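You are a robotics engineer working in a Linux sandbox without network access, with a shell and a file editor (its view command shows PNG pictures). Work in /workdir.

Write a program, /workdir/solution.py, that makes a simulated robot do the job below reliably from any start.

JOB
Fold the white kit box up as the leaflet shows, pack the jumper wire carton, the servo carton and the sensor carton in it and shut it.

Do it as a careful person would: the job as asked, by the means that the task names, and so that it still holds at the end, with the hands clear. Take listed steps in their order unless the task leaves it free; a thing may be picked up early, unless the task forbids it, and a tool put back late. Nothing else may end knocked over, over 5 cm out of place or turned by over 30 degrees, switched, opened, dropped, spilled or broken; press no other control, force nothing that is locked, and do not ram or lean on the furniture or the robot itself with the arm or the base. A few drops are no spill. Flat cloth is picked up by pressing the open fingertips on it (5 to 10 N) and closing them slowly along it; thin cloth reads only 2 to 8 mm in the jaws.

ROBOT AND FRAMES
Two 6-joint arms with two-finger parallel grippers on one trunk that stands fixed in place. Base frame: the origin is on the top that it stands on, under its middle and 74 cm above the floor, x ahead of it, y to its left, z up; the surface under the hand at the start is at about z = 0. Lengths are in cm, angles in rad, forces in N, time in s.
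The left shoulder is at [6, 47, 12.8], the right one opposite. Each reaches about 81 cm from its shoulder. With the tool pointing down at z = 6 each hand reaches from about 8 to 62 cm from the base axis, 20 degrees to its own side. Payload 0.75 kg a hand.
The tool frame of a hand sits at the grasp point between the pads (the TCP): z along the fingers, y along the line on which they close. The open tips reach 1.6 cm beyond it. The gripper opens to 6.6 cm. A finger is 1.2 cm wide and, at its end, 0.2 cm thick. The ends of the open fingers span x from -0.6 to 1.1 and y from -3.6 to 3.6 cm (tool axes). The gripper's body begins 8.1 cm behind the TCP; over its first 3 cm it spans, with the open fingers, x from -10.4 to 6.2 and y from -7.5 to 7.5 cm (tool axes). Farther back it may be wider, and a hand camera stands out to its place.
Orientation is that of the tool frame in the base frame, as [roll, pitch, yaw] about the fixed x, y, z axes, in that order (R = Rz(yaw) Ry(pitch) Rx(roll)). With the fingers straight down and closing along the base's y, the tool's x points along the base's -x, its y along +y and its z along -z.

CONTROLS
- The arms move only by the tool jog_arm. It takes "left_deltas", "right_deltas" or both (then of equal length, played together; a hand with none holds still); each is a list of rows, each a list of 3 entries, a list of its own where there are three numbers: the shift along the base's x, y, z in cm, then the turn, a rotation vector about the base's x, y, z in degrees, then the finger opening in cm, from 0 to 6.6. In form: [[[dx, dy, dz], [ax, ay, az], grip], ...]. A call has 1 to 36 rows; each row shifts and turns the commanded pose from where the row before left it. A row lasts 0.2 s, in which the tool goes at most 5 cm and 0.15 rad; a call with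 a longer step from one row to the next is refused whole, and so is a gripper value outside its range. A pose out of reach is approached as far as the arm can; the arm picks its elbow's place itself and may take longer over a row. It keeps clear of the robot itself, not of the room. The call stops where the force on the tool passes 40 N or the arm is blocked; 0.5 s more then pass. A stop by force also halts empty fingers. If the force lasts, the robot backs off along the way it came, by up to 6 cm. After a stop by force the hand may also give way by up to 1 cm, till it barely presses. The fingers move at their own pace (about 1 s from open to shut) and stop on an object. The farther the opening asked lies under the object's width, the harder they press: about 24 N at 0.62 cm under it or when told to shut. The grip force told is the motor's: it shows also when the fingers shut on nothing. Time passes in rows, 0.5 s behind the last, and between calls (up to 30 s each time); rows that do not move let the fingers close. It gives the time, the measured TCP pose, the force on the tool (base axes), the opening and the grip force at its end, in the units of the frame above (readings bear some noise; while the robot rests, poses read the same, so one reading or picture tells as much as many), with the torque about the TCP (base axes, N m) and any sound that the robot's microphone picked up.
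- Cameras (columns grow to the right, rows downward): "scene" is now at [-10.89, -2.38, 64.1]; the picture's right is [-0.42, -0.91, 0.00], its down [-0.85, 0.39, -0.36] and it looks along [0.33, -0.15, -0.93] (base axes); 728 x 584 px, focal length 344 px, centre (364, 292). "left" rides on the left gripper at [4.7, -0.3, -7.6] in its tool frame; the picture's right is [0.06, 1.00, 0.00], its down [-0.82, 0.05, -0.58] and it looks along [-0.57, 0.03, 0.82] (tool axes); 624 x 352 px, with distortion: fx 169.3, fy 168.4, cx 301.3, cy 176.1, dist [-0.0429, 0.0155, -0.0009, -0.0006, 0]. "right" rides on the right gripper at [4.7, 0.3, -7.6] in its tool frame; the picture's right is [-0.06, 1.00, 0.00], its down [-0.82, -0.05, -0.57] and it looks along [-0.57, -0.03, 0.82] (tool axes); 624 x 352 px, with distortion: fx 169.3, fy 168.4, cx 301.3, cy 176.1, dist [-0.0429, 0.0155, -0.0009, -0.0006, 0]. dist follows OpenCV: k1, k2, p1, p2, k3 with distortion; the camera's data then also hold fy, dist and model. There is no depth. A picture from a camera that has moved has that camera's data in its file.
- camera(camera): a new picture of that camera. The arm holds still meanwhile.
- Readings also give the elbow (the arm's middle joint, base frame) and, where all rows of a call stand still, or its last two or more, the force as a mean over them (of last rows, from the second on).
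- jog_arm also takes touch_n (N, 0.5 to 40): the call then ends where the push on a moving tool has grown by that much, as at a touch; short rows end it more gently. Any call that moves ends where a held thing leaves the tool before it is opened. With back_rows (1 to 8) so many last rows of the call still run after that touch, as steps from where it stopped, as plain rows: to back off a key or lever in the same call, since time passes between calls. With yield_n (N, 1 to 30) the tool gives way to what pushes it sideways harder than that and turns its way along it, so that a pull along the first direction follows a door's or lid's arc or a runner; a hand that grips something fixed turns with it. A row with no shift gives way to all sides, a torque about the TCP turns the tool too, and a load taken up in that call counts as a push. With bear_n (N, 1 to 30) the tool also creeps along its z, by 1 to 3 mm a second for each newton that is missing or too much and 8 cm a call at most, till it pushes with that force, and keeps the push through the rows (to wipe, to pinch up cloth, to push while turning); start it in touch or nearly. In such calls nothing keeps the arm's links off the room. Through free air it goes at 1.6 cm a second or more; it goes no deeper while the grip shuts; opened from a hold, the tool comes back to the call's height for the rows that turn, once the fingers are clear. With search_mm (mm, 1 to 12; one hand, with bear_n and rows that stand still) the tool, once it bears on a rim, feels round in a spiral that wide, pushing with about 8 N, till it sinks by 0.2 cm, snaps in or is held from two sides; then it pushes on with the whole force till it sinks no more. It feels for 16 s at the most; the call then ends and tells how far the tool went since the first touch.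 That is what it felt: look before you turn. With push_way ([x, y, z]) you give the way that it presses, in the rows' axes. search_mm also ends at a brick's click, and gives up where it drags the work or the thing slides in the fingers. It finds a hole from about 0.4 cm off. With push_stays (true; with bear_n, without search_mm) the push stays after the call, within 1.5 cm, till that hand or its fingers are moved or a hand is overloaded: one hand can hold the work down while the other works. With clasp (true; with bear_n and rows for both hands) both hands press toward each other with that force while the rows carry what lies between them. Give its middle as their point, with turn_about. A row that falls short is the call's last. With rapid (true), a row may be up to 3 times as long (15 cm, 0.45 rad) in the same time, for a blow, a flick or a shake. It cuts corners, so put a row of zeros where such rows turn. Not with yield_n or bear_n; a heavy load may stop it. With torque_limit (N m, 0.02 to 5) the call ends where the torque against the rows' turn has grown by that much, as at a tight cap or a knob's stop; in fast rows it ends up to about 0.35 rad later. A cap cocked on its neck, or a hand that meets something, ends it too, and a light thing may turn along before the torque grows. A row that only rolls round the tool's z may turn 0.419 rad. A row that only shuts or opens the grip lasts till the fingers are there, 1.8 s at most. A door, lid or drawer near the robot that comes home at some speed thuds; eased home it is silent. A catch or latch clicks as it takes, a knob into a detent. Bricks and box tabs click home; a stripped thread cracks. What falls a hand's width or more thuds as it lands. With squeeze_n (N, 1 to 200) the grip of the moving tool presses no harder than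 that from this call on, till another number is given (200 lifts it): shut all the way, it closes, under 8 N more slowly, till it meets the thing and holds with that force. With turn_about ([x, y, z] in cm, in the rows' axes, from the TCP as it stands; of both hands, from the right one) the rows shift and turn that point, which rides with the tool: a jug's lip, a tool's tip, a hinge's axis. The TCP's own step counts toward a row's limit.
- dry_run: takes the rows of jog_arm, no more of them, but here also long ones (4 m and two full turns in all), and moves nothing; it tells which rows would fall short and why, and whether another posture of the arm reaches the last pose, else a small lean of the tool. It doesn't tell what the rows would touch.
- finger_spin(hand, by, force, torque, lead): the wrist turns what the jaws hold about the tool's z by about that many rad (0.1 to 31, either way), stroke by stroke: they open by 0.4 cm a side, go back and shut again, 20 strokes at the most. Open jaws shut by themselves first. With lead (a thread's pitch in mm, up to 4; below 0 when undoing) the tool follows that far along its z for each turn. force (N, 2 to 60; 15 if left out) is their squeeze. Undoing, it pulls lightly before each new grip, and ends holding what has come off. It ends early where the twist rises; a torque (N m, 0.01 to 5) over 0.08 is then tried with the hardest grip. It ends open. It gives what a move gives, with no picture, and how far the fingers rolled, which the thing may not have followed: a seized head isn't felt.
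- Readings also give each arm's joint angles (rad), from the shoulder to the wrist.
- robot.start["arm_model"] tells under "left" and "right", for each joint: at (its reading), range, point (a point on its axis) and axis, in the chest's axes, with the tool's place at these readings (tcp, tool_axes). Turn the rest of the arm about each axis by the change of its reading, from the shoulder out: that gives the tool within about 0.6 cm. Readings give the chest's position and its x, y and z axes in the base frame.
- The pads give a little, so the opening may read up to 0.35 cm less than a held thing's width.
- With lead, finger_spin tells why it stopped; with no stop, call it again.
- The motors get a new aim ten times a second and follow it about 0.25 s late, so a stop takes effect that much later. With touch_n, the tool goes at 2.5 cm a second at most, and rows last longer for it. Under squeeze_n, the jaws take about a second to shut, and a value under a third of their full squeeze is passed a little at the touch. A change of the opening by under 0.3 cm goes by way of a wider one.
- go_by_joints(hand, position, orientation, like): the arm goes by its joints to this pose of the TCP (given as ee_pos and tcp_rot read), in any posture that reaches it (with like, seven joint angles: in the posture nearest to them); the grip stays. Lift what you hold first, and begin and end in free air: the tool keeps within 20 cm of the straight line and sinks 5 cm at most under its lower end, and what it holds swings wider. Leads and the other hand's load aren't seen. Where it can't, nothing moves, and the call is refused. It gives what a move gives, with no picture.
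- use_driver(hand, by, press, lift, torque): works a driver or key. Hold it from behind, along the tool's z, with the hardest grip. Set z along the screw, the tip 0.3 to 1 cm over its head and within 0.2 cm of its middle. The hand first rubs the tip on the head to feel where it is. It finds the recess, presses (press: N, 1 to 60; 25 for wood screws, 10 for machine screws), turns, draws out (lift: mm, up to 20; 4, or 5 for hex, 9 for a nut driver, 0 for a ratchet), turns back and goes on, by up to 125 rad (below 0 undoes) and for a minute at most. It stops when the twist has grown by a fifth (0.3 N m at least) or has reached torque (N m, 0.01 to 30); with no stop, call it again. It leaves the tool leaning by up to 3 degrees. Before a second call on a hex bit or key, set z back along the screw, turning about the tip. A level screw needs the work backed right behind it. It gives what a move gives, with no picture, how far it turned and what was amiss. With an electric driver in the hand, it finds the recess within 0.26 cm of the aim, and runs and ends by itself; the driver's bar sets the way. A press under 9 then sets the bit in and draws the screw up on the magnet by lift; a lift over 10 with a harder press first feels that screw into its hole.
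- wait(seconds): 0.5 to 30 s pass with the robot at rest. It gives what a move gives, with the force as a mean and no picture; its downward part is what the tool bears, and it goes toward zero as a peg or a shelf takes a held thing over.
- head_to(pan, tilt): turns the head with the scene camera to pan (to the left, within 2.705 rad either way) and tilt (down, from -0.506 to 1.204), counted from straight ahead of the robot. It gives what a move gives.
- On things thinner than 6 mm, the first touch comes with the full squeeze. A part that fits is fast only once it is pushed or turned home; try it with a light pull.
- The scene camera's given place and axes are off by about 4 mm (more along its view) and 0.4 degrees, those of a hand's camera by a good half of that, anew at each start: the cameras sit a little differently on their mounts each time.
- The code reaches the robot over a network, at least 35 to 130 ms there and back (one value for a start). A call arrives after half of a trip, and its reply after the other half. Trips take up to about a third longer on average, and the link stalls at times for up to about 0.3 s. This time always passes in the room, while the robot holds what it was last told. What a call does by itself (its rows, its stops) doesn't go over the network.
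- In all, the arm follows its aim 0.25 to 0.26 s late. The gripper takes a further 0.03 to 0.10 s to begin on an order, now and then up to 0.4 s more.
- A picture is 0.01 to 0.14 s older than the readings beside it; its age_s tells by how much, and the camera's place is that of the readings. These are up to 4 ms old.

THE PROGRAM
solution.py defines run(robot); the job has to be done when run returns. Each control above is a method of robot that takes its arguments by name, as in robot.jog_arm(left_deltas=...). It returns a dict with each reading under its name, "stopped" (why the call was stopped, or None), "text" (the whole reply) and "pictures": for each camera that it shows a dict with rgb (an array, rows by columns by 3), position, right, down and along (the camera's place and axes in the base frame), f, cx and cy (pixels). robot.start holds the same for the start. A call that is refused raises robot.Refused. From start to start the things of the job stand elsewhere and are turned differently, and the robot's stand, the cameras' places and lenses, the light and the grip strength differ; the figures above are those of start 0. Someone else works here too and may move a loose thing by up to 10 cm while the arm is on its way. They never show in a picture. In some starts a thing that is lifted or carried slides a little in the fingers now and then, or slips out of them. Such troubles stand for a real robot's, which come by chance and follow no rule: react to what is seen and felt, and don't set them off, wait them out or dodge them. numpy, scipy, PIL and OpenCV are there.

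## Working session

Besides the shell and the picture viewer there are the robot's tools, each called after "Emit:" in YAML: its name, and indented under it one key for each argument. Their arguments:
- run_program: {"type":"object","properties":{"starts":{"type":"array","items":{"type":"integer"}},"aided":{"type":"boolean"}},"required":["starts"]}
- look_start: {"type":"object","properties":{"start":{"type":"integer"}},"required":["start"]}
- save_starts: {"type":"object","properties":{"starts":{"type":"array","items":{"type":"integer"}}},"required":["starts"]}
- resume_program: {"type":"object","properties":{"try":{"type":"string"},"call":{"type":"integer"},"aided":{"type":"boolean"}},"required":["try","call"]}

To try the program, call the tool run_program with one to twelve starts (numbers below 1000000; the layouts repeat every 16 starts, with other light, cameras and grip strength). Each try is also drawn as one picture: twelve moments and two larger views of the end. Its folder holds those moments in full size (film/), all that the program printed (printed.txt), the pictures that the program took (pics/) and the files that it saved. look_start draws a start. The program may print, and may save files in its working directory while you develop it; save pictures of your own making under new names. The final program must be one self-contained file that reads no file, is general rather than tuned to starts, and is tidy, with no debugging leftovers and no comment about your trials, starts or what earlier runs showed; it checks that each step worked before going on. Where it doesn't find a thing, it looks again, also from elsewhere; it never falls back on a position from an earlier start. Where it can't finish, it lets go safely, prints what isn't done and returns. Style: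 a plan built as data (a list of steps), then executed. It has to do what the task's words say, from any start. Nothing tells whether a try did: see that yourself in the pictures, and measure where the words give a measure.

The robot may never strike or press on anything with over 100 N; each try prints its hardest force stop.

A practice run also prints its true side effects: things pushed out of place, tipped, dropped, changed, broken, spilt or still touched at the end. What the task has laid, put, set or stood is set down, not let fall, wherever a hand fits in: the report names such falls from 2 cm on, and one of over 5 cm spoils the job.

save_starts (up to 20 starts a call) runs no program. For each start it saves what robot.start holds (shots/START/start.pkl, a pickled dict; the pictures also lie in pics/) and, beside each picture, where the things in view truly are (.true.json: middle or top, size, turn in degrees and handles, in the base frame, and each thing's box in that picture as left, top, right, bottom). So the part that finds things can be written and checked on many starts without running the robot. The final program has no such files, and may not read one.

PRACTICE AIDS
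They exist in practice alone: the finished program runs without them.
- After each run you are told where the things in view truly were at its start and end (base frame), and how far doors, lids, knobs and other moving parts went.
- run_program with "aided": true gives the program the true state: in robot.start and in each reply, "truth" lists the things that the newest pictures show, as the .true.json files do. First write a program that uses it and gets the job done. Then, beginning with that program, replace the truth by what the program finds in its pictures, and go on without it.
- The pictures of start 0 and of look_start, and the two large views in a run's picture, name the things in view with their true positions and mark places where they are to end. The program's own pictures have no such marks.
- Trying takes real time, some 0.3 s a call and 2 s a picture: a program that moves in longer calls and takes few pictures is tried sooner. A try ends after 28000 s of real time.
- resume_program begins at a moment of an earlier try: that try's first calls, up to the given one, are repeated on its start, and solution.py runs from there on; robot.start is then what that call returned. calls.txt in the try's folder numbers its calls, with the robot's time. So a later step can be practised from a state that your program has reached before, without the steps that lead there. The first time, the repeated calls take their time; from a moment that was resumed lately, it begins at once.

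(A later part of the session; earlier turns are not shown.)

```bash
cd /workdir; cat src/a_geom.py src/b_box.py src/c_view.py src/d_belief.py
```

```text
"""Folds the kit box, packs the three cartons in it and shuts it.

Lengths are in cm, angles in degrees (joint angles in rad), forces in N.
"""
import itertools
import math
from collections import namedtuple

import cv2
import numpy as np
from scipy.spatial.transform import Rotation

# ---------------------------------------------------------------- geometry

X, Y, Z = np.eye(3)
DEG = math.pi / 180
Pose = namedtuple("Pose", "p R grip")


class Trouble(Exception):
    """A step can't be done."""


def vec(*parts):
    return np.array(parts, float)


def norm(v):
    return float(np.linalg.norm(v))


def unit(v):
    return np.asarray(v, float) / norm(v)


def rotmat(v):
    return cv2.Rodrigues(np.asarray(v, float))[0]


def rotvec(R):
    return Rotation.from_matrix(R).as_rotvec()


def turn(axis, degrees):
    return rotmat(unit(axis) * degrees * DEG)


def frame(z, y):
    """The axes with this z whose y lies nearest to the given one."""
    z = unit(z)
    y = unit(y - z * np.dot(y, z))
    return np.column_stack([np.cross(y, z), y, z])


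def twist(axis, point):
    """How space moves for each degree of a turn about the axis through the point."""
    return np.r_[np.cross(point, axis), axis] * DEG


def twists(R, point):
    """The twists of shifts along three axes and of turns about them."""
    return np.array([np.r_[a, 0, 0, 0] for a in R.T] + [twist(a, point) for a in R.T])


# ---------------------------------------------------------------- the arms' links

HANDS = ("left", "right")
SIDE = {"left": -1, "right": 1}
UPPER, FORE, HAND, CRANK = 30.6, 30.0, 20.0, 0.197
LOWEST = vec(-3.0, -1.78, 0.15, -3.0, 0.12, -3.0)
HIGHEST = vec(3.0, 1.19, 3.05, 3.0, 2.15, 3.0)
Chain = namedtuple("Chain", "p R axes points")


def shoulder(hand):
    return vec(6, -47 * SIDE[hand], 12.8)


def chain(hand, q):
    """The tool's place and the joints' axes at these joint angles."""
    s, base = SIDE[hand], shoulder(hand)
    swing = rotmat(s * q[0] * Z)
    elbow = base + UPPER * swing @ rotmat((q[1] + CRANK) * Y) @ Z
    fore = swing @ rotmat((q[1] + q[2]) * Y)
    wrist = elbow + FORE * fore @ Z
    rolled = fore @ rotmat(s * q[3] * Z)
    R = rolled @ rotmat(q[4] * Y) @ rotmat(s * q[5] * Z)
    axes = np.array([s * Z, swing @ Y, swing @ Y, s * fore @ Z, rolled @ Y, s * R @ Z])
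    return Chain(wrist + HAND * R @ Z, R, axes, np.array([base, base, elbow, wrist, wrist, wrist]))


def joints(hand, p, R):
    """The joint angles for a pose of the tool, with the arm stretched if it is out of reach."""
    s, w = SIDE[hand], p - HAND * R @ Z - shoulder(hand)
    swing = math.atan2(w[1], w[0])
    bend = math.acos(np.clip((w @ w - UPPER ** 2 - FORE ** 2) / (2 * UPPER * FORE), -1, 1))
    lean = math.atan2(norm(w[:2]), w[2]) - math.atan2(FORE * math.sin(bend), UPPER + FORE * math.cos(bend))
    M = (rotmat(swing * Z) @ rotmat((lean + bend) * Y)).T @ R
    return vec(s * swing, lean - CRANK, bend + CRANK, s * math.atan2(M[1, 2], M[0, 2]),
               math.acos(np.clip(M[2, 2], -1, 1)), s * math.atan2(M[2, 1], -M[2, 0]))


def spare(hand, pose):
    """By how much the joints stay within their ranges at this pose (rad)."""
    q = joints(hand, pose.p, pose.R)
    return min((q - LOWEST).min(), (HIGHEST - q).min(), q[2] - CRANK - 0.2)


def levers(links, point):
    """How far the point goes for each rad of each joint, a column for each."""
    return np.cross(links.axes, point - links.points).T


# ---------------------------------------------------------------- the box

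HALF = 0.15  # half the card's thickness
Panel = namedtuple("Panel", "parent at axis outline")


def mirrored(outline):
    return [(-x, y) for x, y in outline[::-1]]


def die_cut():
    """The flat blank, x to the right and y toward the lid. Each panel hangs on its parent by a crease."""
    def across(parent, y, way, half):
        return Panel(parent, vec(0, y, 0), way * X, half + mirrored(half))

    cut = {
        "floor": across(None, 0, 1, [(9.15, -8.65), (9.15, 8.65)]),
        "front": across("floor", -8.65, -1, [(9.15, -13.76), (9.15, -8.65)]),
        "top": across("front", -13.76, -1, [(8.85, -14.45), (8.85, -13.76)]),
        "inner": across("top", -14.45, -1, [(3.35, -19.25), (3.35, -19.5), (6.7, -19.5), (6.7, -19.25),
                                            (8.55, -19.25), (8.85, -14.45)]),
        "back": across("floor", 8.65, 1, [(9.15, 8.65), (9.15, 13.74)]),
        "lid": across("back", 13.74, 1, [(8.7, 13.74), (8.7, 30.04)]),
        "flap": across("lid", 30.04, 1, [(8.2, 30.04), (7.0, 34.26)]),
    }
    for s, flip in ((1, list), (-1, mirrored)):
        side = named("side", s)
        cut[side] = Panel("floor", 9.15 * s * X, -s * Y,
                          flip([(9.15, -8.31), (14.26, -8.31), (14.26, 8.31), (9.15, 8.31)]))
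        cut[named("front ear", s)] = Panel(side, -8.31 * Y, -X, flip(
            [(9.4, -14.2), (13.1, -14.2), (14.05, -12.5), (14.05, -8.31), (9.4, -8.31)]))
        cut[named("back ear", s)] = Panel(side, 8.31 * Y, X, flip(
            [(9.4, 8.31), (14.05, 8.31), (14.05, 12.3), (13.1, 14.05), (9.4, 14.05)]))
        cut[named("wing", s)] = Panel("lid", 8.7 * s * X, -s * Y, flip(
            [(8.7, 14.4), (9.9, 15.0), (10.9, 15.9), (11.85, 17.3), (12.75, 19.1), (12.75, 27.8), (8.7, 29.4)]))
    return cut


def named(part, s):
    return ("right " if s > 0 else "left ") + part


def lineage(name):
    return [name] + lineage(PANELS[name].parent) if name else []


def rim_points(step=0.4):
    """Points along the panels' edges: panel's number, place and outward direction."""
    rows = []
    for i, panel in enumerate(PANELS.values()):
        corners = np.array([(x, y, 0) for x, y in panel.outline])
        for a, b in zip(corners, np.roll(corners, -1, 0)):
            n = int(norm(b - a) / step)
            rows += [(i, a + (b - a) * (k + 0.5) / n, np.cross(unit(b - a), Z)) for k in range(n * (n > 1))]
    return [np.array(column) for column in zip(*rows)]


PANELS = die_cut()
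NAMES = list(PANELS)
FOLDS = NAMES[1:]
CARRIES = np.array([[fold in lineage(name) for fold in FOLDS] for name in NAMES])
RIM_PANEL, RIM_AT, RIM_OUT = rim_points()


class Box:
    """The box at a place on the table, with its creases at given angles."""

    def __init__(self, x, y, yaw, folds=None):
        self.centre, self.yaw, self.R = vec(x, y, 0), yaw, turn(Z, yaw)
        self.folds = {**dict.fromkeys(FOLDS, 0.0), **(folds or {})}
        self.frames = {"floor": (self.R, vec(x, y, HALF))}
        for name in FOLDS:
            panel = PANELS[name]
            R, t = self.frames[panel.parent]
            bent = turn(panel.axis, self.folds[name])
            self.frames[name] = (R @ bent, t + R @ (panel.at - bent @ panel.at))

    def folded(self, folds):
        return Box(*self.centre[:2], self.yaw, {**self.folds, **folds})

    def at(self, point):
        """A point given in the box's axes, from the table under the floor's middle."""
        return self.centre + np.asarray(point, float) @ self.R.T

    def own(self, point):
        return (point - self.centre) @ self.R

    def on(self, name, point):
        """Where a point of the flat blank's panel is now."""
        R, t = self.frames[name]
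        return np.asarray(point, float) @ R.T + t

    def corners(self, name, z=0.0):
        return self.on(name, [(x, y, z) for x, y in PANELS[name].outline])

    def twists(self):
        """The twists of its x, y and yaw, then of its creases."""
        hinges = [twist(self.frames[n][0] @ PANELS[n].axis, self.on(n, PANELS[n].at)) for n in FOLDS]
        return np.vstack([twists(np.eye(3), self.centre)[[0, 1, 5]], hinges])


# ---------------------------------------------------------------- pictures

def camera_axes(picture):
    return Rotation.from_matrix(np.column_stack([picture[k] for k in ("right", "down", "along")])).as_matrix()


class View:
    """A picture without distortion, and the place of its camera."""

    def __init__(self, picture):
        self.rgb, self.f = picture["rgb"], float(picture["f"])
        self.c = vec(picture["cx"] - 0.5, picture["cy"] - 0.5)
        self.size = vec(*self.rgb.shape[1::-1])
        if "dist" in picture:
            lenses = [np.array([[self.f, 0, self.c[0]], [0, fy, self.c[1]], [0, 0, 1]])
                      for fy in (picture["fy"], self.f)]
            maps = cv2.initUndistortRectifyMap(lenses[0], np.array(picture["dist"], float), None, lenses[1],
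                                               self.rgb.shape[1::-1], cv2.CV_32FC1)
            self.rgb = cv2.remap(self.rgb, *maps, cv2.INTER_LINEAR, borderMode=cv2.BORDER_REPLICATE)
        self.smooth = cv2.GaussianBlur(self.rgb.astype(np.float32), (0, 0), 0.7)
        self.p, self.R = self.told = np.array(picture["position"], float), camera_axes(picture)

    def local(self, points):
        return (points - self.p) @ self.R

    def pixels(self, points):
        q = self.local(points)
        return self.c + self.f * q[..., :2] / np.maximum(q[..., 2:], 0.3)

    def shows(self, points, margin=3):
        uv = self.pixels(points)
        return (self.local(points)[..., 2] > 2) & (uv > margin).all(-1) & (uv < self.size - 1 - margin).all(-1)

    def rays(self, uv):
        return np.concatenate([(uv - self.c) / self.f, np.ones(uv.shape[:-1] + (1,))], -1) @ self.R.T

    def ground(self, uv, z=0.0):
        """The points at height z that these pixels show."""
        rays = self.rays(uv)
        return self.p + rays * (z - self.p[2]) / np.minimum(rays[..., 2:], -0.05)

    def slopes(self, points, ways):
        """By how many pixels along the given ways the points move for each cm in space."""
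        q = self.local(points)
        return np.c_[ways, -(ways * q[:, :2]).sum(1) / q[:, 2]] * self.f / q[:, 2:] @ self.R.T

    def colours(self, uv):
        uv = uv.astype(np.float32)
        return cv2.remap(self.smooth, uv[..., 0], uv[..., 1], cv2.INTER_LINEAR, borderMode=cv2.BORDER_REPLICATE)


def behind(box, eye, points, before=None):
    """Which points the box hides from the eye; with before, any panel nearer than so far along the ray counts."""
    hidden = np.zeros(len(points), bool)
    for name, (R, t) in box.frames.items():
        start, ways = (eye - t) @ R, (points - eye) @ R
        corners = np.array(PANELS[name].outline)
        edges = np.roll(corners, -1, 0) - corners
        for z in (-HALF, 0, HALF):
            along = (z - start[2]) / np.where(np.abs(ways[:, 2]) < 1e-6, 1e-6, ways[:, 2])
            hit = start[:2] + along[:, None] * ways[:, :2]
            rel = hit[:, None] - corners
            crossing = (rel[..., 1] < 0) != (rel[..., 1] < edges[:, 1])
            left = (rel[..., 0] * edges[:, 1] - rel[..., 1] * edges[:, 0]) * np.sign(edges[:, 1]) < 0
            hidden |= ((crossing & left).sum(1) % 2 == 1) & (along > 0) & (along < (before or 1))
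    return hidden


def silhouette(view, box):
    """The box's edges that stand against the room: panel's number, place on the blank, pixel and outward way."""
    R, t = (np.array(part)[RIM_PANEL] for part in zip(*box.frames.values()))
    eye = np.einsum("nji,nj->ni", R, view.p - t) - RIM_AT
    own = RIM_AT - np.outer(HALF * np.sign(eye[:, 2] * (eye * RIM_OUT).sum(1)), Z)
    point, onward, inward = (np.einsum("nij,nj->ni", R, q) + t
                             for q in (own, own + 0.05 * np.cross(Z, RIM_OUT), RIM_AT - 0.1 * RIM_OUT))
    uv = view.pixels(point)
    out = (view.pixels(onward) - uv)[:, ::-1] * (1, -1)
    out *= np.sign(((uv - view.pixels(inward)) * out).sum(1, keepdims=True))
    out /= np.linalg.norm(out, axis=1, keepdims=True) + 1e-9
    keep = np.flatnonzero(view.shows(point))
    keep = keep[~behind(box, view.p, view.p + view.rays(uv[keep] + 1.5 * out[keep]), before=1e3)]
    return RIM_PANEL[keep], own[keep], uv[keep], out[keep]


def find_edges(view, uv, out, reach, fits):
    """How far along its way each pixel's edge lies, and whether there is one. fits(inside, outside) rates colours."""
    steps = np.arange(-reach - 3, reach + 3.1, 0.5)
    line = view.colours(uv[:, None] + steps[None, :, None] * out[:, None])
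    slope = np.abs(line[:, 5:-7, 2] - line[:, 7:-5, 2])
    score = slope * fits(line[:, :-12], line[:, 10:-2])
    k = np.argmax(np.minimum(score, 25) * (1 - 0.5 * np.abs(steps[6:-6]) / reach) + 0.2 * score, 1)
    n, last = np.arange(len(k)), slope.shape[1] - 2
    k = np.clip(k, 1, last)
    for _ in range(2):
        k = np.clip(k + np.sign(slope[n, k + 1] - slope[n, k - 1]).astype(int)
                    * (np.maximum(slope[n, k + 1], slope[n, k - 1]) > slope[n, k]), 1, last)
    a, b, c = slope[n, k - 1], slope[n, k], slope[n, k + 1]
    return steps[6:-6][k] + 0.25 * np.clip((a - c) / np.minimum(a - 2 * b + c, -1e-3), -1, 1), score.max(1) > 6


def is_card(rgb):
    return (rgb[..., 2] > 0.68 * rgb[..., 0]) & (rgb[..., 2] > 45)


def is_table(rgb):
    return (rgb[..., 0] > 1.15 * rgb[..., 2] + 2) & (rgb[..., 0] > 28)


def card_on_table(inside, outside):
    return is_card(inside) & is_table(outside) & (inside[..., 2] > 1.35 * outside[..., 2])


def finger_on_card(inside, outside):
    return is_card(outside) & (outside[..., 2] > 1.7 * inside[..., 2]) & (inside[..., 0] < 1.25 * inside[..., 2] + 3)


# ---------------------------------------------------------------- what is believed

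def finger_rim(gap):
    """Points on the fingers' edges as the hand's camera sees them, the way along each edge and a point inside."""
    tip_a, tip_b = vec(-0.14, -0.01, 1.61), vec(0.89, 0, 1.65)
    edges = [(tip_a, tip_b), (tip_a, tip_a + (-1.09, 0.31, -3)), (tip_b, tip_b + (0.53, 1.56, -3))]
    rows = [np.array([a + u * (b - a), a + (u + 0.02) * (b - a), (0.4, 0.3, 1.0)]) + gap / 2 * Y
            for a, b in edges for u in np.linspace(0.2, 0.8, 7)]
    return np.concatenate([rows, np.array(rows) * (1, -1, 1)]).transpose(1, 0, 2)


class Belief:
    """The box's place and creases and the errors of joints and cameras, as one Kalman filter fed by edges."""

    KEYS = ["x", "y", "yaw"] + FOLDS
    BOX = slice(0, 17)
    JOINTS = {"left": slice(17, 23), "right": slice(23, 29)}
    MOUNT = {"left": slice(29, 35), "right": slice(35, 41), "scene": slice(41, 47)}
    SHAKE = [0.06] * 3 + [0.25] * 3  # how far a hand's camera may be off in a single picture

    def __init__(self, start):
        mount = [0.17, 0.17, 0.28, 0.25, 0.25, 0.25]
        self.x = np.zeros(47)
        self.P = np.diag(np.r_[[0.01] * 17, [1.5] * 12, mount * 2, 0.4, 0.4, 0.6, 0.4, 0.4, 0.4] ** 2)
        self.mounts = {}
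        for hand in HANDS:
            p, R = read_pose(start, hand)
            picture = start["pictures"][hand]
            self.mounts[hand] = (R.T @ (picture["position"] - p), R.T @ camera_axes(picture))

    @property
    def box(self):
        return self.box_of(self.x)

    @staticmethod
    def box_of(x):
        return Box(*x[:3], dict(zip(FOLDS, x[3:17])))

    def errors(self, hand):
        return self.x[self.JOINTS[hand]] * DEG

    def doubt(self, key):
        i = self.KEYS.index(key)
        return math.sqrt(self.P[i, i])

    def expect(self, key, value, doubt):
        """Forgets what was known of a crease or of the box's place, and starts from this value."""
        i = self.KEYS.index(key)
        self.P[i, :] = self.P[:, i] = 0
        self.x[i], self.P[i, i] = value, doubt ** 2

    def loosen(self, doubts):
        for key, doubt in doubts.items():
            i = self.KEYS.index(key)
            self.P[i, i] += doubt ** 2

    def touch(self, arm, point, height):
        """Takes in that a point of the tool, in its own axes, rests at this height."""
        links = chain(arm.hand, arm.q + self.errors(arm.hand))
        at, H = links.p + links.R @ point, np.zeros(47)
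        H[self.JOINTS[arm.hand]] = levers(links, at)[2] * DEG
        if abs(height - at[2]) < 0.6:
            gain = self.P @ H / (H @ self.P @ H + 0.05 ** 2)
            self.x, self.P = self.x + gain * (height - at[2]), self.P - np.outer(gain, H @ self.P)

    def place_camera(self, view, camera, arm, x):
        """Puts the view's camera where x has it. Gives the tool's chain and the twist of the camera for each unknown."""
        p, R = view.told
        links, moves = None, np.zeros((len(x), 6))
        if arm:
            offset, tilt = self.mounts[camera]
            links = chain(camera, arm.q + x[self.JOINTS[camera]] * DEG)
            links = links._replace(p=links.p + links.R @ x[47:50], R=links.R @ rotmat(x[50:] * DEG))
            p, R = links.p + links.R @ offset, links.R @ tilt
            moves[self.JOINTS[camera]] = [twist(a, at) for a, at in zip(links.axes, links.points)]
            moves[47:] = twists(links.R, links.p)
        off = x[self.MOUNT[camera]]
        view.p, view.R = p + R @ off[:3], R @ rotmat(off[3:] * DEG)
        moves[self.MOUNT[camera]] = twists(view.R, view.p)
        return links, moves

    def see(self, camera, picture, arm=None):
        """Fits all that is believed to the edges in a picture. Gives the view and, for each panel, how many of
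        its edge points were found in place and how many should show."""
        view = View(picture)
        prior, P = np.r_[self.x, np.zeros(6)], np.diag(np.r_[np.zeros(47), self.SHAKE] ** 2)
        P[:47, :47] = self.P
        x, after, weight = prior.copy(), P, np.linalg.inv(P)

        def measure(x, panel, own, rim):
            """The points' places and how each moves across the camera's view for each unknown."""
            links, moves = self.place_camera(view, camera, arm, x)
            box = self.box_of(x)
            R, t = (np.array(part)[panel] for part in zip(*box.frames.values()))
            points = np.vstack([np.einsum("nij,nj->ni", R, own) + t] + ([rim @ links.R.T + links.p] if len(rim) else []))
            moves = -moves
            moves[self.BOX] = box.twists()
            acts = np.zeros((len(points), len(x)))
            acts[:len(own)] = 1
            acts[:len(own), 3:17] = CARRIES[panel]
            acts[:, self.MOUNT[camera]] = 1
            return points, moves, acts

        def jacobian(points, out, moves, acts):
            slopes = view.slopes(points, out)
            return np.c_[slopes, np.cross(points, slopes)] @ moves.T * acts

        for limit in (40, 24, 14, 8, 5, 3):
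            links, _ = self.place_camera(view, camera, arm, x)
            panel, own, uv, out = silhouette(view, self.box_of(x))
            rim = np.zeros((0, 3))
            if links:
                rim, onward, inward = finger_rim(arm.gap)
                tips, onward, inward = (view.pixels(q @ links.R.T + links.p) for q in (rim, onward, inward))
                ways = (onward - tips)[:, ::-1] * (1, -1)
                ways *= np.sign(((tips - inward) * ways).sum(1, keepdims=True)) / np.linalg.norm(ways, axis=1)[:, None]
                uv, out = np.vstack([uv, tips]), np.vstack([out, ways])
            if not len(own):
                return Sight(view, dict.fromkeys(NAMES, 0), dict.fromkeys(NAMES, 0), uv, np.zeros(len(uv), bool))
            points, moves, acts = measure(x, panel, own, rim)
            J = jacobian(points, out, moves, acts)
            reach = np.clip(3 * np.sqrt(((J @ P) * J).sum(1)), 3, limit)
            off, found = np.zeros(len(uv)), np.zeros(len(uv), bool)
            for part, fits in ((slice(0, len(own)), card_on_table), (slice(len(own), None), finger_on_card)):
                if len(uv[part]):
                    off[part], found[part] = find_edges(view, uv[part], out[part], math.ceil(reach[part].max()), fits)
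            found &= np.abs(off) <= reach
            goal = uv + off[:, None] * out
            for k in range(3):
                points, moves, acts = measure(x, panel, own, rim)
                J, miss = jacobian(points, out, moves, acts), ((goal - view.pixels(points)) * out).sum(1)
                scale = np.maximum(0.6, reach / (2 + 2 * k))
                w = found / (1 + (miss / scale) ** 2) ** 2 / (3 * scale) ** 2
                after = np.linalg.inv(J.T @ (w[:, None] * J) + weight)
                x = x + after @ (J.T @ (w * miss) + weight @ (prior - x))
        good = found & (np.abs(((goal - view.pixels(measure(x, panel, own, rim)[0])) * out).sum(1)) < 1.3)
        self.x, self.P = x[:47], (after + after.T)[:47, :47] / 2
        counts = [np.bincount(which, minlength=len(NAMES)) for which in (panel[good[:len(own)]], panel)]
        return Sight(view, *(dict(zip(NAMES, count)) for count in counts), uv, good)


Sight = namedtuple("Sight", "view found shown uv good")


def read_pose(reading, hand):
    return (np.array(reading[hand + "_ee_pos"], float),
            Rotation.from_euler("xyz", reading[hand + "_tcp_rot"]).as_matrix())
```

```bash
cd /workdir; cat src/e_room.py src/f_rig.py src/g_site.py src/h_hands.py
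```

```text
# ---------------------------------------------------------------- room for the hands

FINGER = np.array([[(-0.3, 0, 0.9), (1.0, 0.4, 1.63)], [(-0.7, 0.1, 0), (1.15, 0.9, 0.9)],
                   [(-1.6, 0.15, -2.3), (1.9, 1.9, 0)], [(-2.7, 0.35, -7.6), (3, 2.7, -2.3)]])
BODY = np.array([[(-3, -7.5, -10.1), (3, 7.5, -7.6)], [(3, -2, -9.8), (6.2, 2, -7.3)],
                 [(-10.5, -2.3, -14.8), (-3, 2.3, -9.7)], [(-3.3, -3.7, -22), (3.3, 3.7, -10.1)]])
TRUNK = [(vec(0, 0, z), 5.3) for z in (0, 1.5)] + [(vec(-0.35 * max(0, z - 9), 0, z), 3.2) for z in range(4, 50, 2)]
Solid = namedtuple("Solid", "p R blocks points")


def edge_points(blocks, step=2.0):
    """Points along the edges of blocks, each given by its lowest and its highest corner."""
    out = []
    for low, high in blocks:
        grid = np.stack(np.meshgrid(*[np.linspace(a, b, math.ceil((b - a) / step) + 1)
                                      for a, b in zip(low, high)]), -1).reshape(-1, 3)
        out.append(grid[((grid == low) | (grid == high)).sum(1) >= 2])
    return np.vstack(out)


FINGER_POINTS, BODY_POINTS = edge_points(FINGER), edge_points(BODY)


def solid(p, R, blocks):
    blocks = np.array(blocks, float)
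    return Solid(p, R, blocks, edge_points(blocks) @ R.T + p)


def gripper(pose, fingers=True):
    """The hand as a solid."""
    blocks, points = BODY, BODY_POINTS
    if fingers:
        one, rim = FINGER + pose.grip / 2 * Y, FINGER_POINTS + pose.grip / 2 * Y
        blocks = np.vstack([blocks, one, np.sort(one * (1, -1, 1), 1)])
        points = np.vstack([points, rim, rim * (1, -1, 1)])
    return Solid(pose.p, pose.R, blocks, points @ pose.R.T + pose.p)


def forearm(hand, pose):
    """The middles of balls of radius 4 that fill the forearm."""
    elbow, wrist = chain(hand, joints(hand, pose.p, pose.R)).points[2:4]
    return np.linspace(wrist, elbow, 10)


def distances(thing, points):
    """How far each point lies outside the solid."""
    own = ((points - thing.p) @ thing.R)[:, None]
    out = np.maximum(thing.blocks[:, 0] - own, own - thing.blocks[:, 1])
    return (np.linalg.norm(np.maximum(out, 0), axis=2) + np.minimum(out.max(2), 0)).min(1)


def apart(a, b):
    return min(distances(a, b.points).min(), distances(b, a.points).min())


def between_hands(poses):
    """The room between the two hands and their forearms."""
    a, b = (gripper(poses[hand]) for hand in HANDS)
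    arm_a, arm_b = (forearm(hand, poses[hand]) for hand in HANDS)
    return min(apart(a, b), distances(a, arm_b).min() - 4, distances(b, arm_a).min() - 4,
               np.linalg.norm(arm_a[:, None] - arm_b, axis=2).min() - 8)


def off_trunk(hand, pose):
    middles, radii = (np.array(part) for part in zip(*TRUNK))
    return min((distances(gripper(pose), middles) - radii).min(),
               (np.linalg.norm(forearm(hand, pose)[:, None] - middles, axis=2) - radii).min() - 4)


def off_things(hand, pose, things):
    own, arm = gripper(pose), forearm(hand, pose)
    return min([min(apart(own, thing), distances(thing, arm).min() - 4) for thing in things], default=99.0)


def panel_solids(box):
    """The box's panels that stand above the table, as solids."""
    out = []
    for name, (R, t) in box.frames.items():
        if box.corners(name)[:, 2].max() > 1:
            outline = np.array(PANELS[name].outline)
            out.append(solid(t, R, [[(*outline.min(0), -HALF), (*outline.max(0), HALF)]]))
    return out

# ---------------------------------------------------------------- moving the arms

TIP = vec(0.3, 0, 1.63)  # the middle between the fingertips, in the tool's axes
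OPEN = 6.6
STIFFNESS = vec(165, 250, 400, 45, 120, 20) * 100  # N cm for each rad


def tip_of(pose):
    return pose.p + pose.R @ TIP


def between(a, b, share):
    """The pose so far along the way on which the fingertips go straight."""
    R = rotmat(share * rotvec(b.R @ a.R.T)) @ a.R
    return Pose(tip_of(a) + share * (tip_of(b) - tip_of(a)) - R @ TIP, R, b.grip)


def trace(start, poses, step):
    """The path through the poses as one pose for each row."""
    out = []
    for a, b in zip([start] + poses, poses):
        angle = norm(rotvec(b.R @ a.R.T))
        n = max(1, math.ceil(max(norm(tip_of(b) - tip_of(a)) / step, angle / min(0.11, 0.1 * step)) - 0.01))
        out += [between(a, b, (k + 1) / n) for k in range(n)]
    return out


class Arm:
    """One arm's command and readings. Its soft joints trail and sag; that is learned and given in advance."""

    def __init__(self, hand, reading):
        self.hand = hand
        self.read(reading)
        self.aim = Pose(*read_pose(reading, hand), min(OPEN, max(0.0, self.gap)))
        self.way, self.push, self.known = np.zeros(6), np.zeros(3), False
        # For each joint the trail and the sag for each 40 cm of lever, then the error of the command as kept here.
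        self.servo = np.r_[vec(0.2, 0.85, 0.48, 0.2, 0.27, 0.24, 0, -1, -0.3, -0.8, -0.4, 0) * DEG, np.zeros(6)]
        self.P = np.diag(np.r_[vec(0.05, 0.25, 0.1, 0.05, 0.05, 0.05, 0, 0.2, 0.15, 0.3, 0.3, 0) * DEG, np.zeros(6)] ** 2)
        self.lost(0.6, 0.5)

    def read(self, reading):
        self.q = joints(self.hand, *read_pose(reading, self.hand))
        self.gap = float(reading[self.hand + "_finger_gap"])
        self.force = np.array(reading[self.hand + "_ft_force"], float)

    def lost(self, cm, degrees):
        """Notes that the command is known only so well."""
        self.servo[12:], self.P[12:], self.P[:, 12:] = 0, 0, 0
        self.P[12:, 12:] = np.diag(([cm] * 3 + [degrees * DEG] * 3)) ** 2

    def command(self, q, way, push):
        """The pose to ask for, so that joints which turn this way come to rest at q and the tips push so."""
        links = chain(self.hand, q)
        torque = push @ levers(links, tip_of(links))
        lead = self.servo[:6] * way - self.servo[6:12] * levers(links, links.p)[2] / 40 + torque / STIFFNESS
        return chain(self.hand, q + lead)

    def plan(self, path, errors, push, lead):
        """The commands for a path of true poses, a row each; an empty path lets the joints rest.
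        The push and the share of the trail that is given in advance may be lists, spread over the path."""
        if not path:
            if self.push.any() or not self.way.any():
                return [self.aim]
            self.way = np.zeros(6)
            return [Pose(*self.command(self.q, self.way, self.push)[:2], self.aim.grip)]
        self.begun, at, out, pushes, leads = self.q, self.q, [], np.reshape(push, (-1, 3)), np.ravel(lead)
        for k, pose in enumerate(path):
            q = joints(self.hand, pose.p, pose.R) - errors
            self.way = np.clip(self.way + (q - at) / (0.07 * DEG), -1, 1)
            force = pushes[k * len(pushes) // len(path)]
            force = force + (self.push - force) * max(0, 1 - (k + 1) / min(3, len(path)))
            out.append(Pose(*self.command(q, self.way * leads[k * len(leads) // len(path)], force)[:2], pose.grip))
            at = q
        self.push = force
        return out

    def row(self, pose):
        """The row toward this command, cut to what one row may do."""
        shift, spin = pose.p - self.aim.p, rotvec(pose.R @ self.aim.R.T)
        share = min(1, 4.9 / max(norm(shift), 1e-9), 0.148 / max(norm(spin), 1e-9))
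        self.aim = Pose(self.aim.p + share * shift, rotmat(share * spin) @ self.aim.R, pose.grip)
        return [(share * shift).tolist(), (share * spin / DEG).tolist(), float(pose.grip)]

    def learn(self):
        """Corrects trail, sag and command by where a free move came to rest."""
        links = chain(self.hand, self.q)
        lever = levers(links, links.p)
        H = np.c_[np.diag(-self.way), np.diag(lever[2] / 40), np.linalg.inv(np.vstack([lever, links.axes.T]))]
        miss = self.q - joints(self.hand, self.aim.p, self.aim.R) - H @ self.servo
        sure = (np.abs(self.way) > 0.99) & ((self.q - self.begun) * self.way > 0.3 * DEG)
        scatter = np.diag(np.r_[np.zeros(12), [0.11] * 3, [0.2 * DEG] * 3] ** 2)
        spread = H @ (self.P + scatter) @ H.T + np.diag((0.1 * DEG + np.where(sure, 0, self.servo[:6])) ** 2)
        surprise = miss @ np.linalg.solve(spread, miss)
        self.known &= surprise < 60
        if surprise < 25:
            gain = self.P @ H.T @ np.linalg.inv(spread)
            self.servo += gain @ miss
            self.P -= gain @ H @ self.P
            self.aim = Pose(self.aim.p + self.servo[12:15], rotmat(self.servo[15:]) @ self.aim.R, self.aim.grip)
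            self.servo[12:] = 0


class Rig:
    """The robot, moved in true poses and seen through what is believed."""

    def __init__(self, robot):
        self.robot = robot
        self.arms = {hand: Arm(hand, robot.start) for hand in HANDS}
        self.belief = Belief(robot.start)
        self.reply = robot.start

    @property
    def box(self):
        return self.belief.box

    def call(self, control, **arguments):
        reply = getattr(self.robot, control)(**arguments)
        if "left_ee_pos" in reply:
            self.reply = reply
            for arm in self.arms.values():
                arm.read(reply)
        return reply

    def pose(self, hand):
        arm = self.arms[hand]
        return Pose(*chain(hand, arm.q + self.belief.errors(hand))[:2], arm.aim.grip)

    def move(self, paths, step=3.0, push=None, lead=1.0, free=True, **options):
        """Takes each hand through its poses, so many cm a row, with the tips pushing as told for that hand."""
        plans = {}
        for hand, arm in self.arms.items():
            path = trace(self.pose(hand), list(paths.get(hand, [])), step)
            if path and min(spare(hand, pose) for pose in path) < -0.03:
                raise Trouble(f"the {hand} hand can't reach where it has to go")
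            plans[hand] = arm.plan(path, self.belief.errors(hand), (push or {}).get(hand, np.zeros(3)), lead)
        count = max(map(len, plans.values()))
        for first in range(0, count, 34):
            rows, aims = {hand: [] for hand in HANDS}, {hand: [self.arms[hand].aim] for hand in HANDS}
            for k in range(first, first + 36):
                wanted = {hand: plan[min(k, first + 33, len(plan) - 1)] for hand, plan in plans.items()}
                if k >= min(count, first + 34) and all(norm(wanted[h].p - self.arms[h].aim.p) < 1e-3 for h in HANDS):
                    break
                for hand, arm in self.arms.items():
                    rows[hand].append(arm.row(wanted[hand]))
                    aims[hand].append(arm.aim)
            moving = {hand + "_deltas": rows[hand] for hand in HANDS if hand in paths or np.any(rows[hand][0][0])}
            self.jog(**moving, **options)
        for hand in paths:
            if free and not self.arms[hand].push.any():
                self.arms[hand].learn()

    def jog(self, **arguments):
        stopped = self.call("jog_arm", **arguments)["stopped"]
        if stopped:
            for hand, arm in self.arms.items():
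                arm.aim = Pose(*read_pose(self.reply, hand), arm.aim.grip)
                arm.way, arm.push, arm.known = np.zeros(6), np.zeros(3), False
            raise Trouble(f"a move was stopped ({stopped})")

    def anchor(self, hand):
        """Sets the arm's command outright, in free air, so that it is known."""
        arm = self.arms[hand]
        p, R = arm.command(arm.q, np.zeros(6), np.zeros(3))[:2]
        self.call("go_by_joints", hand=hand, position=p.tolist(),
                  orientation=Rotation.from_matrix(R).as_euler("xyz").tolist())
        arm.aim, arm.way, arm.known = Pose(p, R, arm.aim.grip), np.zeros(6), True
        arm.lost(0.04, 0.05)

    def bear(self, hand, extra):
        """Lets a hand that rests on something push by so much more."""
        arm = self.arms[hand]
        links = chain(hand, arm.q)
        q = joints(hand, arm.aim.p, arm.aim.R) + extra @ levers(links, tip_of(links)) / STIFFNESS
        arm.push = arm.push + extra
        self.jog(**{hand + "_deltas": [arm.row(Pose(*chain(hand, q)[:2], arm.aim.grip))]})

    def look(self, camera):
        picture = self.call("camera", camera=camera)["pictures"][camera]
        return self.belief.see(camera, picture, self.arms.get(camera))


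# ---------------------------------------------------------------- poses at the box

class Site:
    """Axes at the box: u across it and away from the trunk, v toward the lid, z up from the table. Where the lid
    lies to the robot's right they are a mirror image, and the hands change roles."""

    def __init__(self, box):
        self.box, self.mirror = box, 1 if math.cos(box.yaw * DEG) > 0 else -1
        self.R = box.R * (self.mirror, 1, 1)
        self.front, self.back = HANDS[::-self.mirror]

    def name(self, part, s=0):
        return named(part, s * self.mirror) if s else part

    def fold(self, part, s=0):
        return self.box.folds[self.name(part, s)]

    def at(self, point):
        return self.box.centre + self.R @ point

    def own(self, point):
        return (point - self.box.centre) @ self.R

    def on(self, part, s, point):
        """Where a point of the flat blank is now, in these axes."""
        return self.own(self.box.on(self.name(part, s), vec(*point) * (self.mirror, 1, 1)))

    def pose(self, point, axes, grip=0.0, finger=None):
        """The pose that has the middle of the fingertips at the point, or the tip of the finger on that side."""
        tips = point - (grip / 2 * np.sign(axes[:, 1] @ finger) * axes[:, 1] if finger is not None else 0)
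        R = self.R @ axes * (1, self.mirror, 1)
        return Pose(self.at(tips) - R @ TIP, R, grip)


def slant(yaw, lean_u=0.0, lean_v=0.0):
    """A tool's axes, with its camera toward the yaw and its body leaning so far along u and v."""
    return frame(-vec(math.tan(lean_u * DEG), math.tan(lean_v * DEG), 1), turn(Z, yaw - 90) @ X)


def sole(axes):
    """How far the lowest corner of a fingertip lies under its middle."""
    return 0.52 * abs(axes[2, 0]) + 0.2 * abs(axes[2, 1])


def swing(hinge, out, degrees, radius, under=0.0):
    """The point of a panel that has swung up from the table about the hinge; under is taken from its middle plane."""
    c, s = math.cos(degrees * DEG), math.sin(degrees * DEG)
    return hinge + out * (radius * c + under * s) + Z * (radius * s - under * c)

# ---------------------------------------------------------------- the hands at work

def other(hand):
    return HANDS[hand == HANDS[0]]


def lifted(pose, height, grip=None):
    return Pose(pose.p + height * Z, pose.R, pose.grip if grip is None else grip)


def sweep(hand, a, b):
    """Poses from a to b with the fingertips going straight and the wrist turning as its joints allow."""
    qa, qb = (joints(hand, pose.p, pose.R) for pose in (a, b))
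    n = max(1, math.ceil(max(norm(tip_of(b) - tip_of(a)) / 4, np.abs(qb - qa)[3:].max() / 0.3)))
    axes = [chain(hand, qa + (qb - qa) * (k + 1) / n).R for k in range(n - 1)] + [b.R]
    return [Pose(tip - R @ TIP, R, b.grip) for tip, R in zip(np.linspace(tip_of(a), tip_of(b), n + 1)[1:], axes)]


class Hands(Rig):
    """The robot's hands, kept clear of each other and of what stands on the table."""

    obstacles = []

    @property
    def site(self):
        return Site(self.box)

    def room(self, hand, pose, things):
        """The least room round a hand at this pose; a joint near its end counts as want of room."""
        return min(between_hands({hand: pose, other(hand): self.pose(other(hand))}), off_trunk(hand, pose),
                   off_things(hand, pose, things), 1 + 20 * spare(hand, pose))

    def travel(self, hand, goal):
        """Takes a free hand to a pose, by the shortest of several ways that leaves it room."""
        def room(pose):
            return min(self.room(hand, pose._replace(grip=grip), things) for grip in {now.grip, goal.grip})

        now, things = self.pose(hand), self.obstacles + panel_solids(self.box)
        need = min(2.0, room(now) - 0.3, room(goal) - 0.3)
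        if self.room(hand, goal, self.obstacles) < 0.2:
            rooms(self, "goal", hand, [goal])  # DEV
            raise Trouble(f"the {hand} hand has no room where it has to go")
        ways = []
        for height in (0, 9, 13, 18, 26):
            for back in (0, 8, 16):
                vias = [pose._replace(p=pose.p + max(0, height - tip_of(pose)[2]) * Z) for pose in (now, goal)]
                vias[1:1] = [pose._replace(p=pose.p - back * SIDE[hand] * Y) for pose in vias if back]
                stops = [now] + vias + [goal]
                ways.append([pose for a, b in zip(stops, stops[1:]) if a is not b for pose in sweep(hand, a, b)])
        best = (-99, None)
        for way in sorted(ways, key=lambda way: len(trace(now, way, 4))):
            least = 99
            for pose in trace(now, way, 2):
                least = min(least, room(pose))
                if least <= best[0]:
                    break
            else:
                best = (least, way)
                if least >= need:
                    break
        if best[0] < min(need, 0.6):
            raise Trouble(f"the {hand} hand has no free way")
        self.move({hand: best[1]}, step=4)
        if not self.arms[hand].known:
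            self.anchor(hand)
            self.move({hand: [goal]})

    def stroke(self, hand, *path, step=1.0, push=None, lead=1.0, **options):
        """Moves a hand that touches the work."""
        if min(self.room(hand, pose, self.obstacles) for pose in path) < 0.2:
            rooms(self, "work", hand, path)  # DEV
            raise Trouble(f"the {hand} hand has no room for its work")
        self.move({hand: path}, step, {hand: push} if push is not None else None, lead, free=False, **options)

    def press(self, hand, pose, force):
        """Sets the fingertips down on the pose and leaves them pressing."""
        self.travel(hand, lifted(pose, 2))
        self.stroke(hand, pose, pose, pose, push=(8 - force) * Z)
        for _ in range(2):
            missing = force - self.arms[hand].force[2]
            if abs(missing) > 2.5:
                self.bear(hand, -np.clip(missing, -10, 10) * Z)

    def lift(self, hand, height=3.0):
        self.stroke(hand, lifted(self.pose(hand), height))

    def park(self, hand):
        self.travel(hand, Pose(vec(20, -33 * SIDE[hand], 20), slant(180), self.arms[hand].aim.grip))
```

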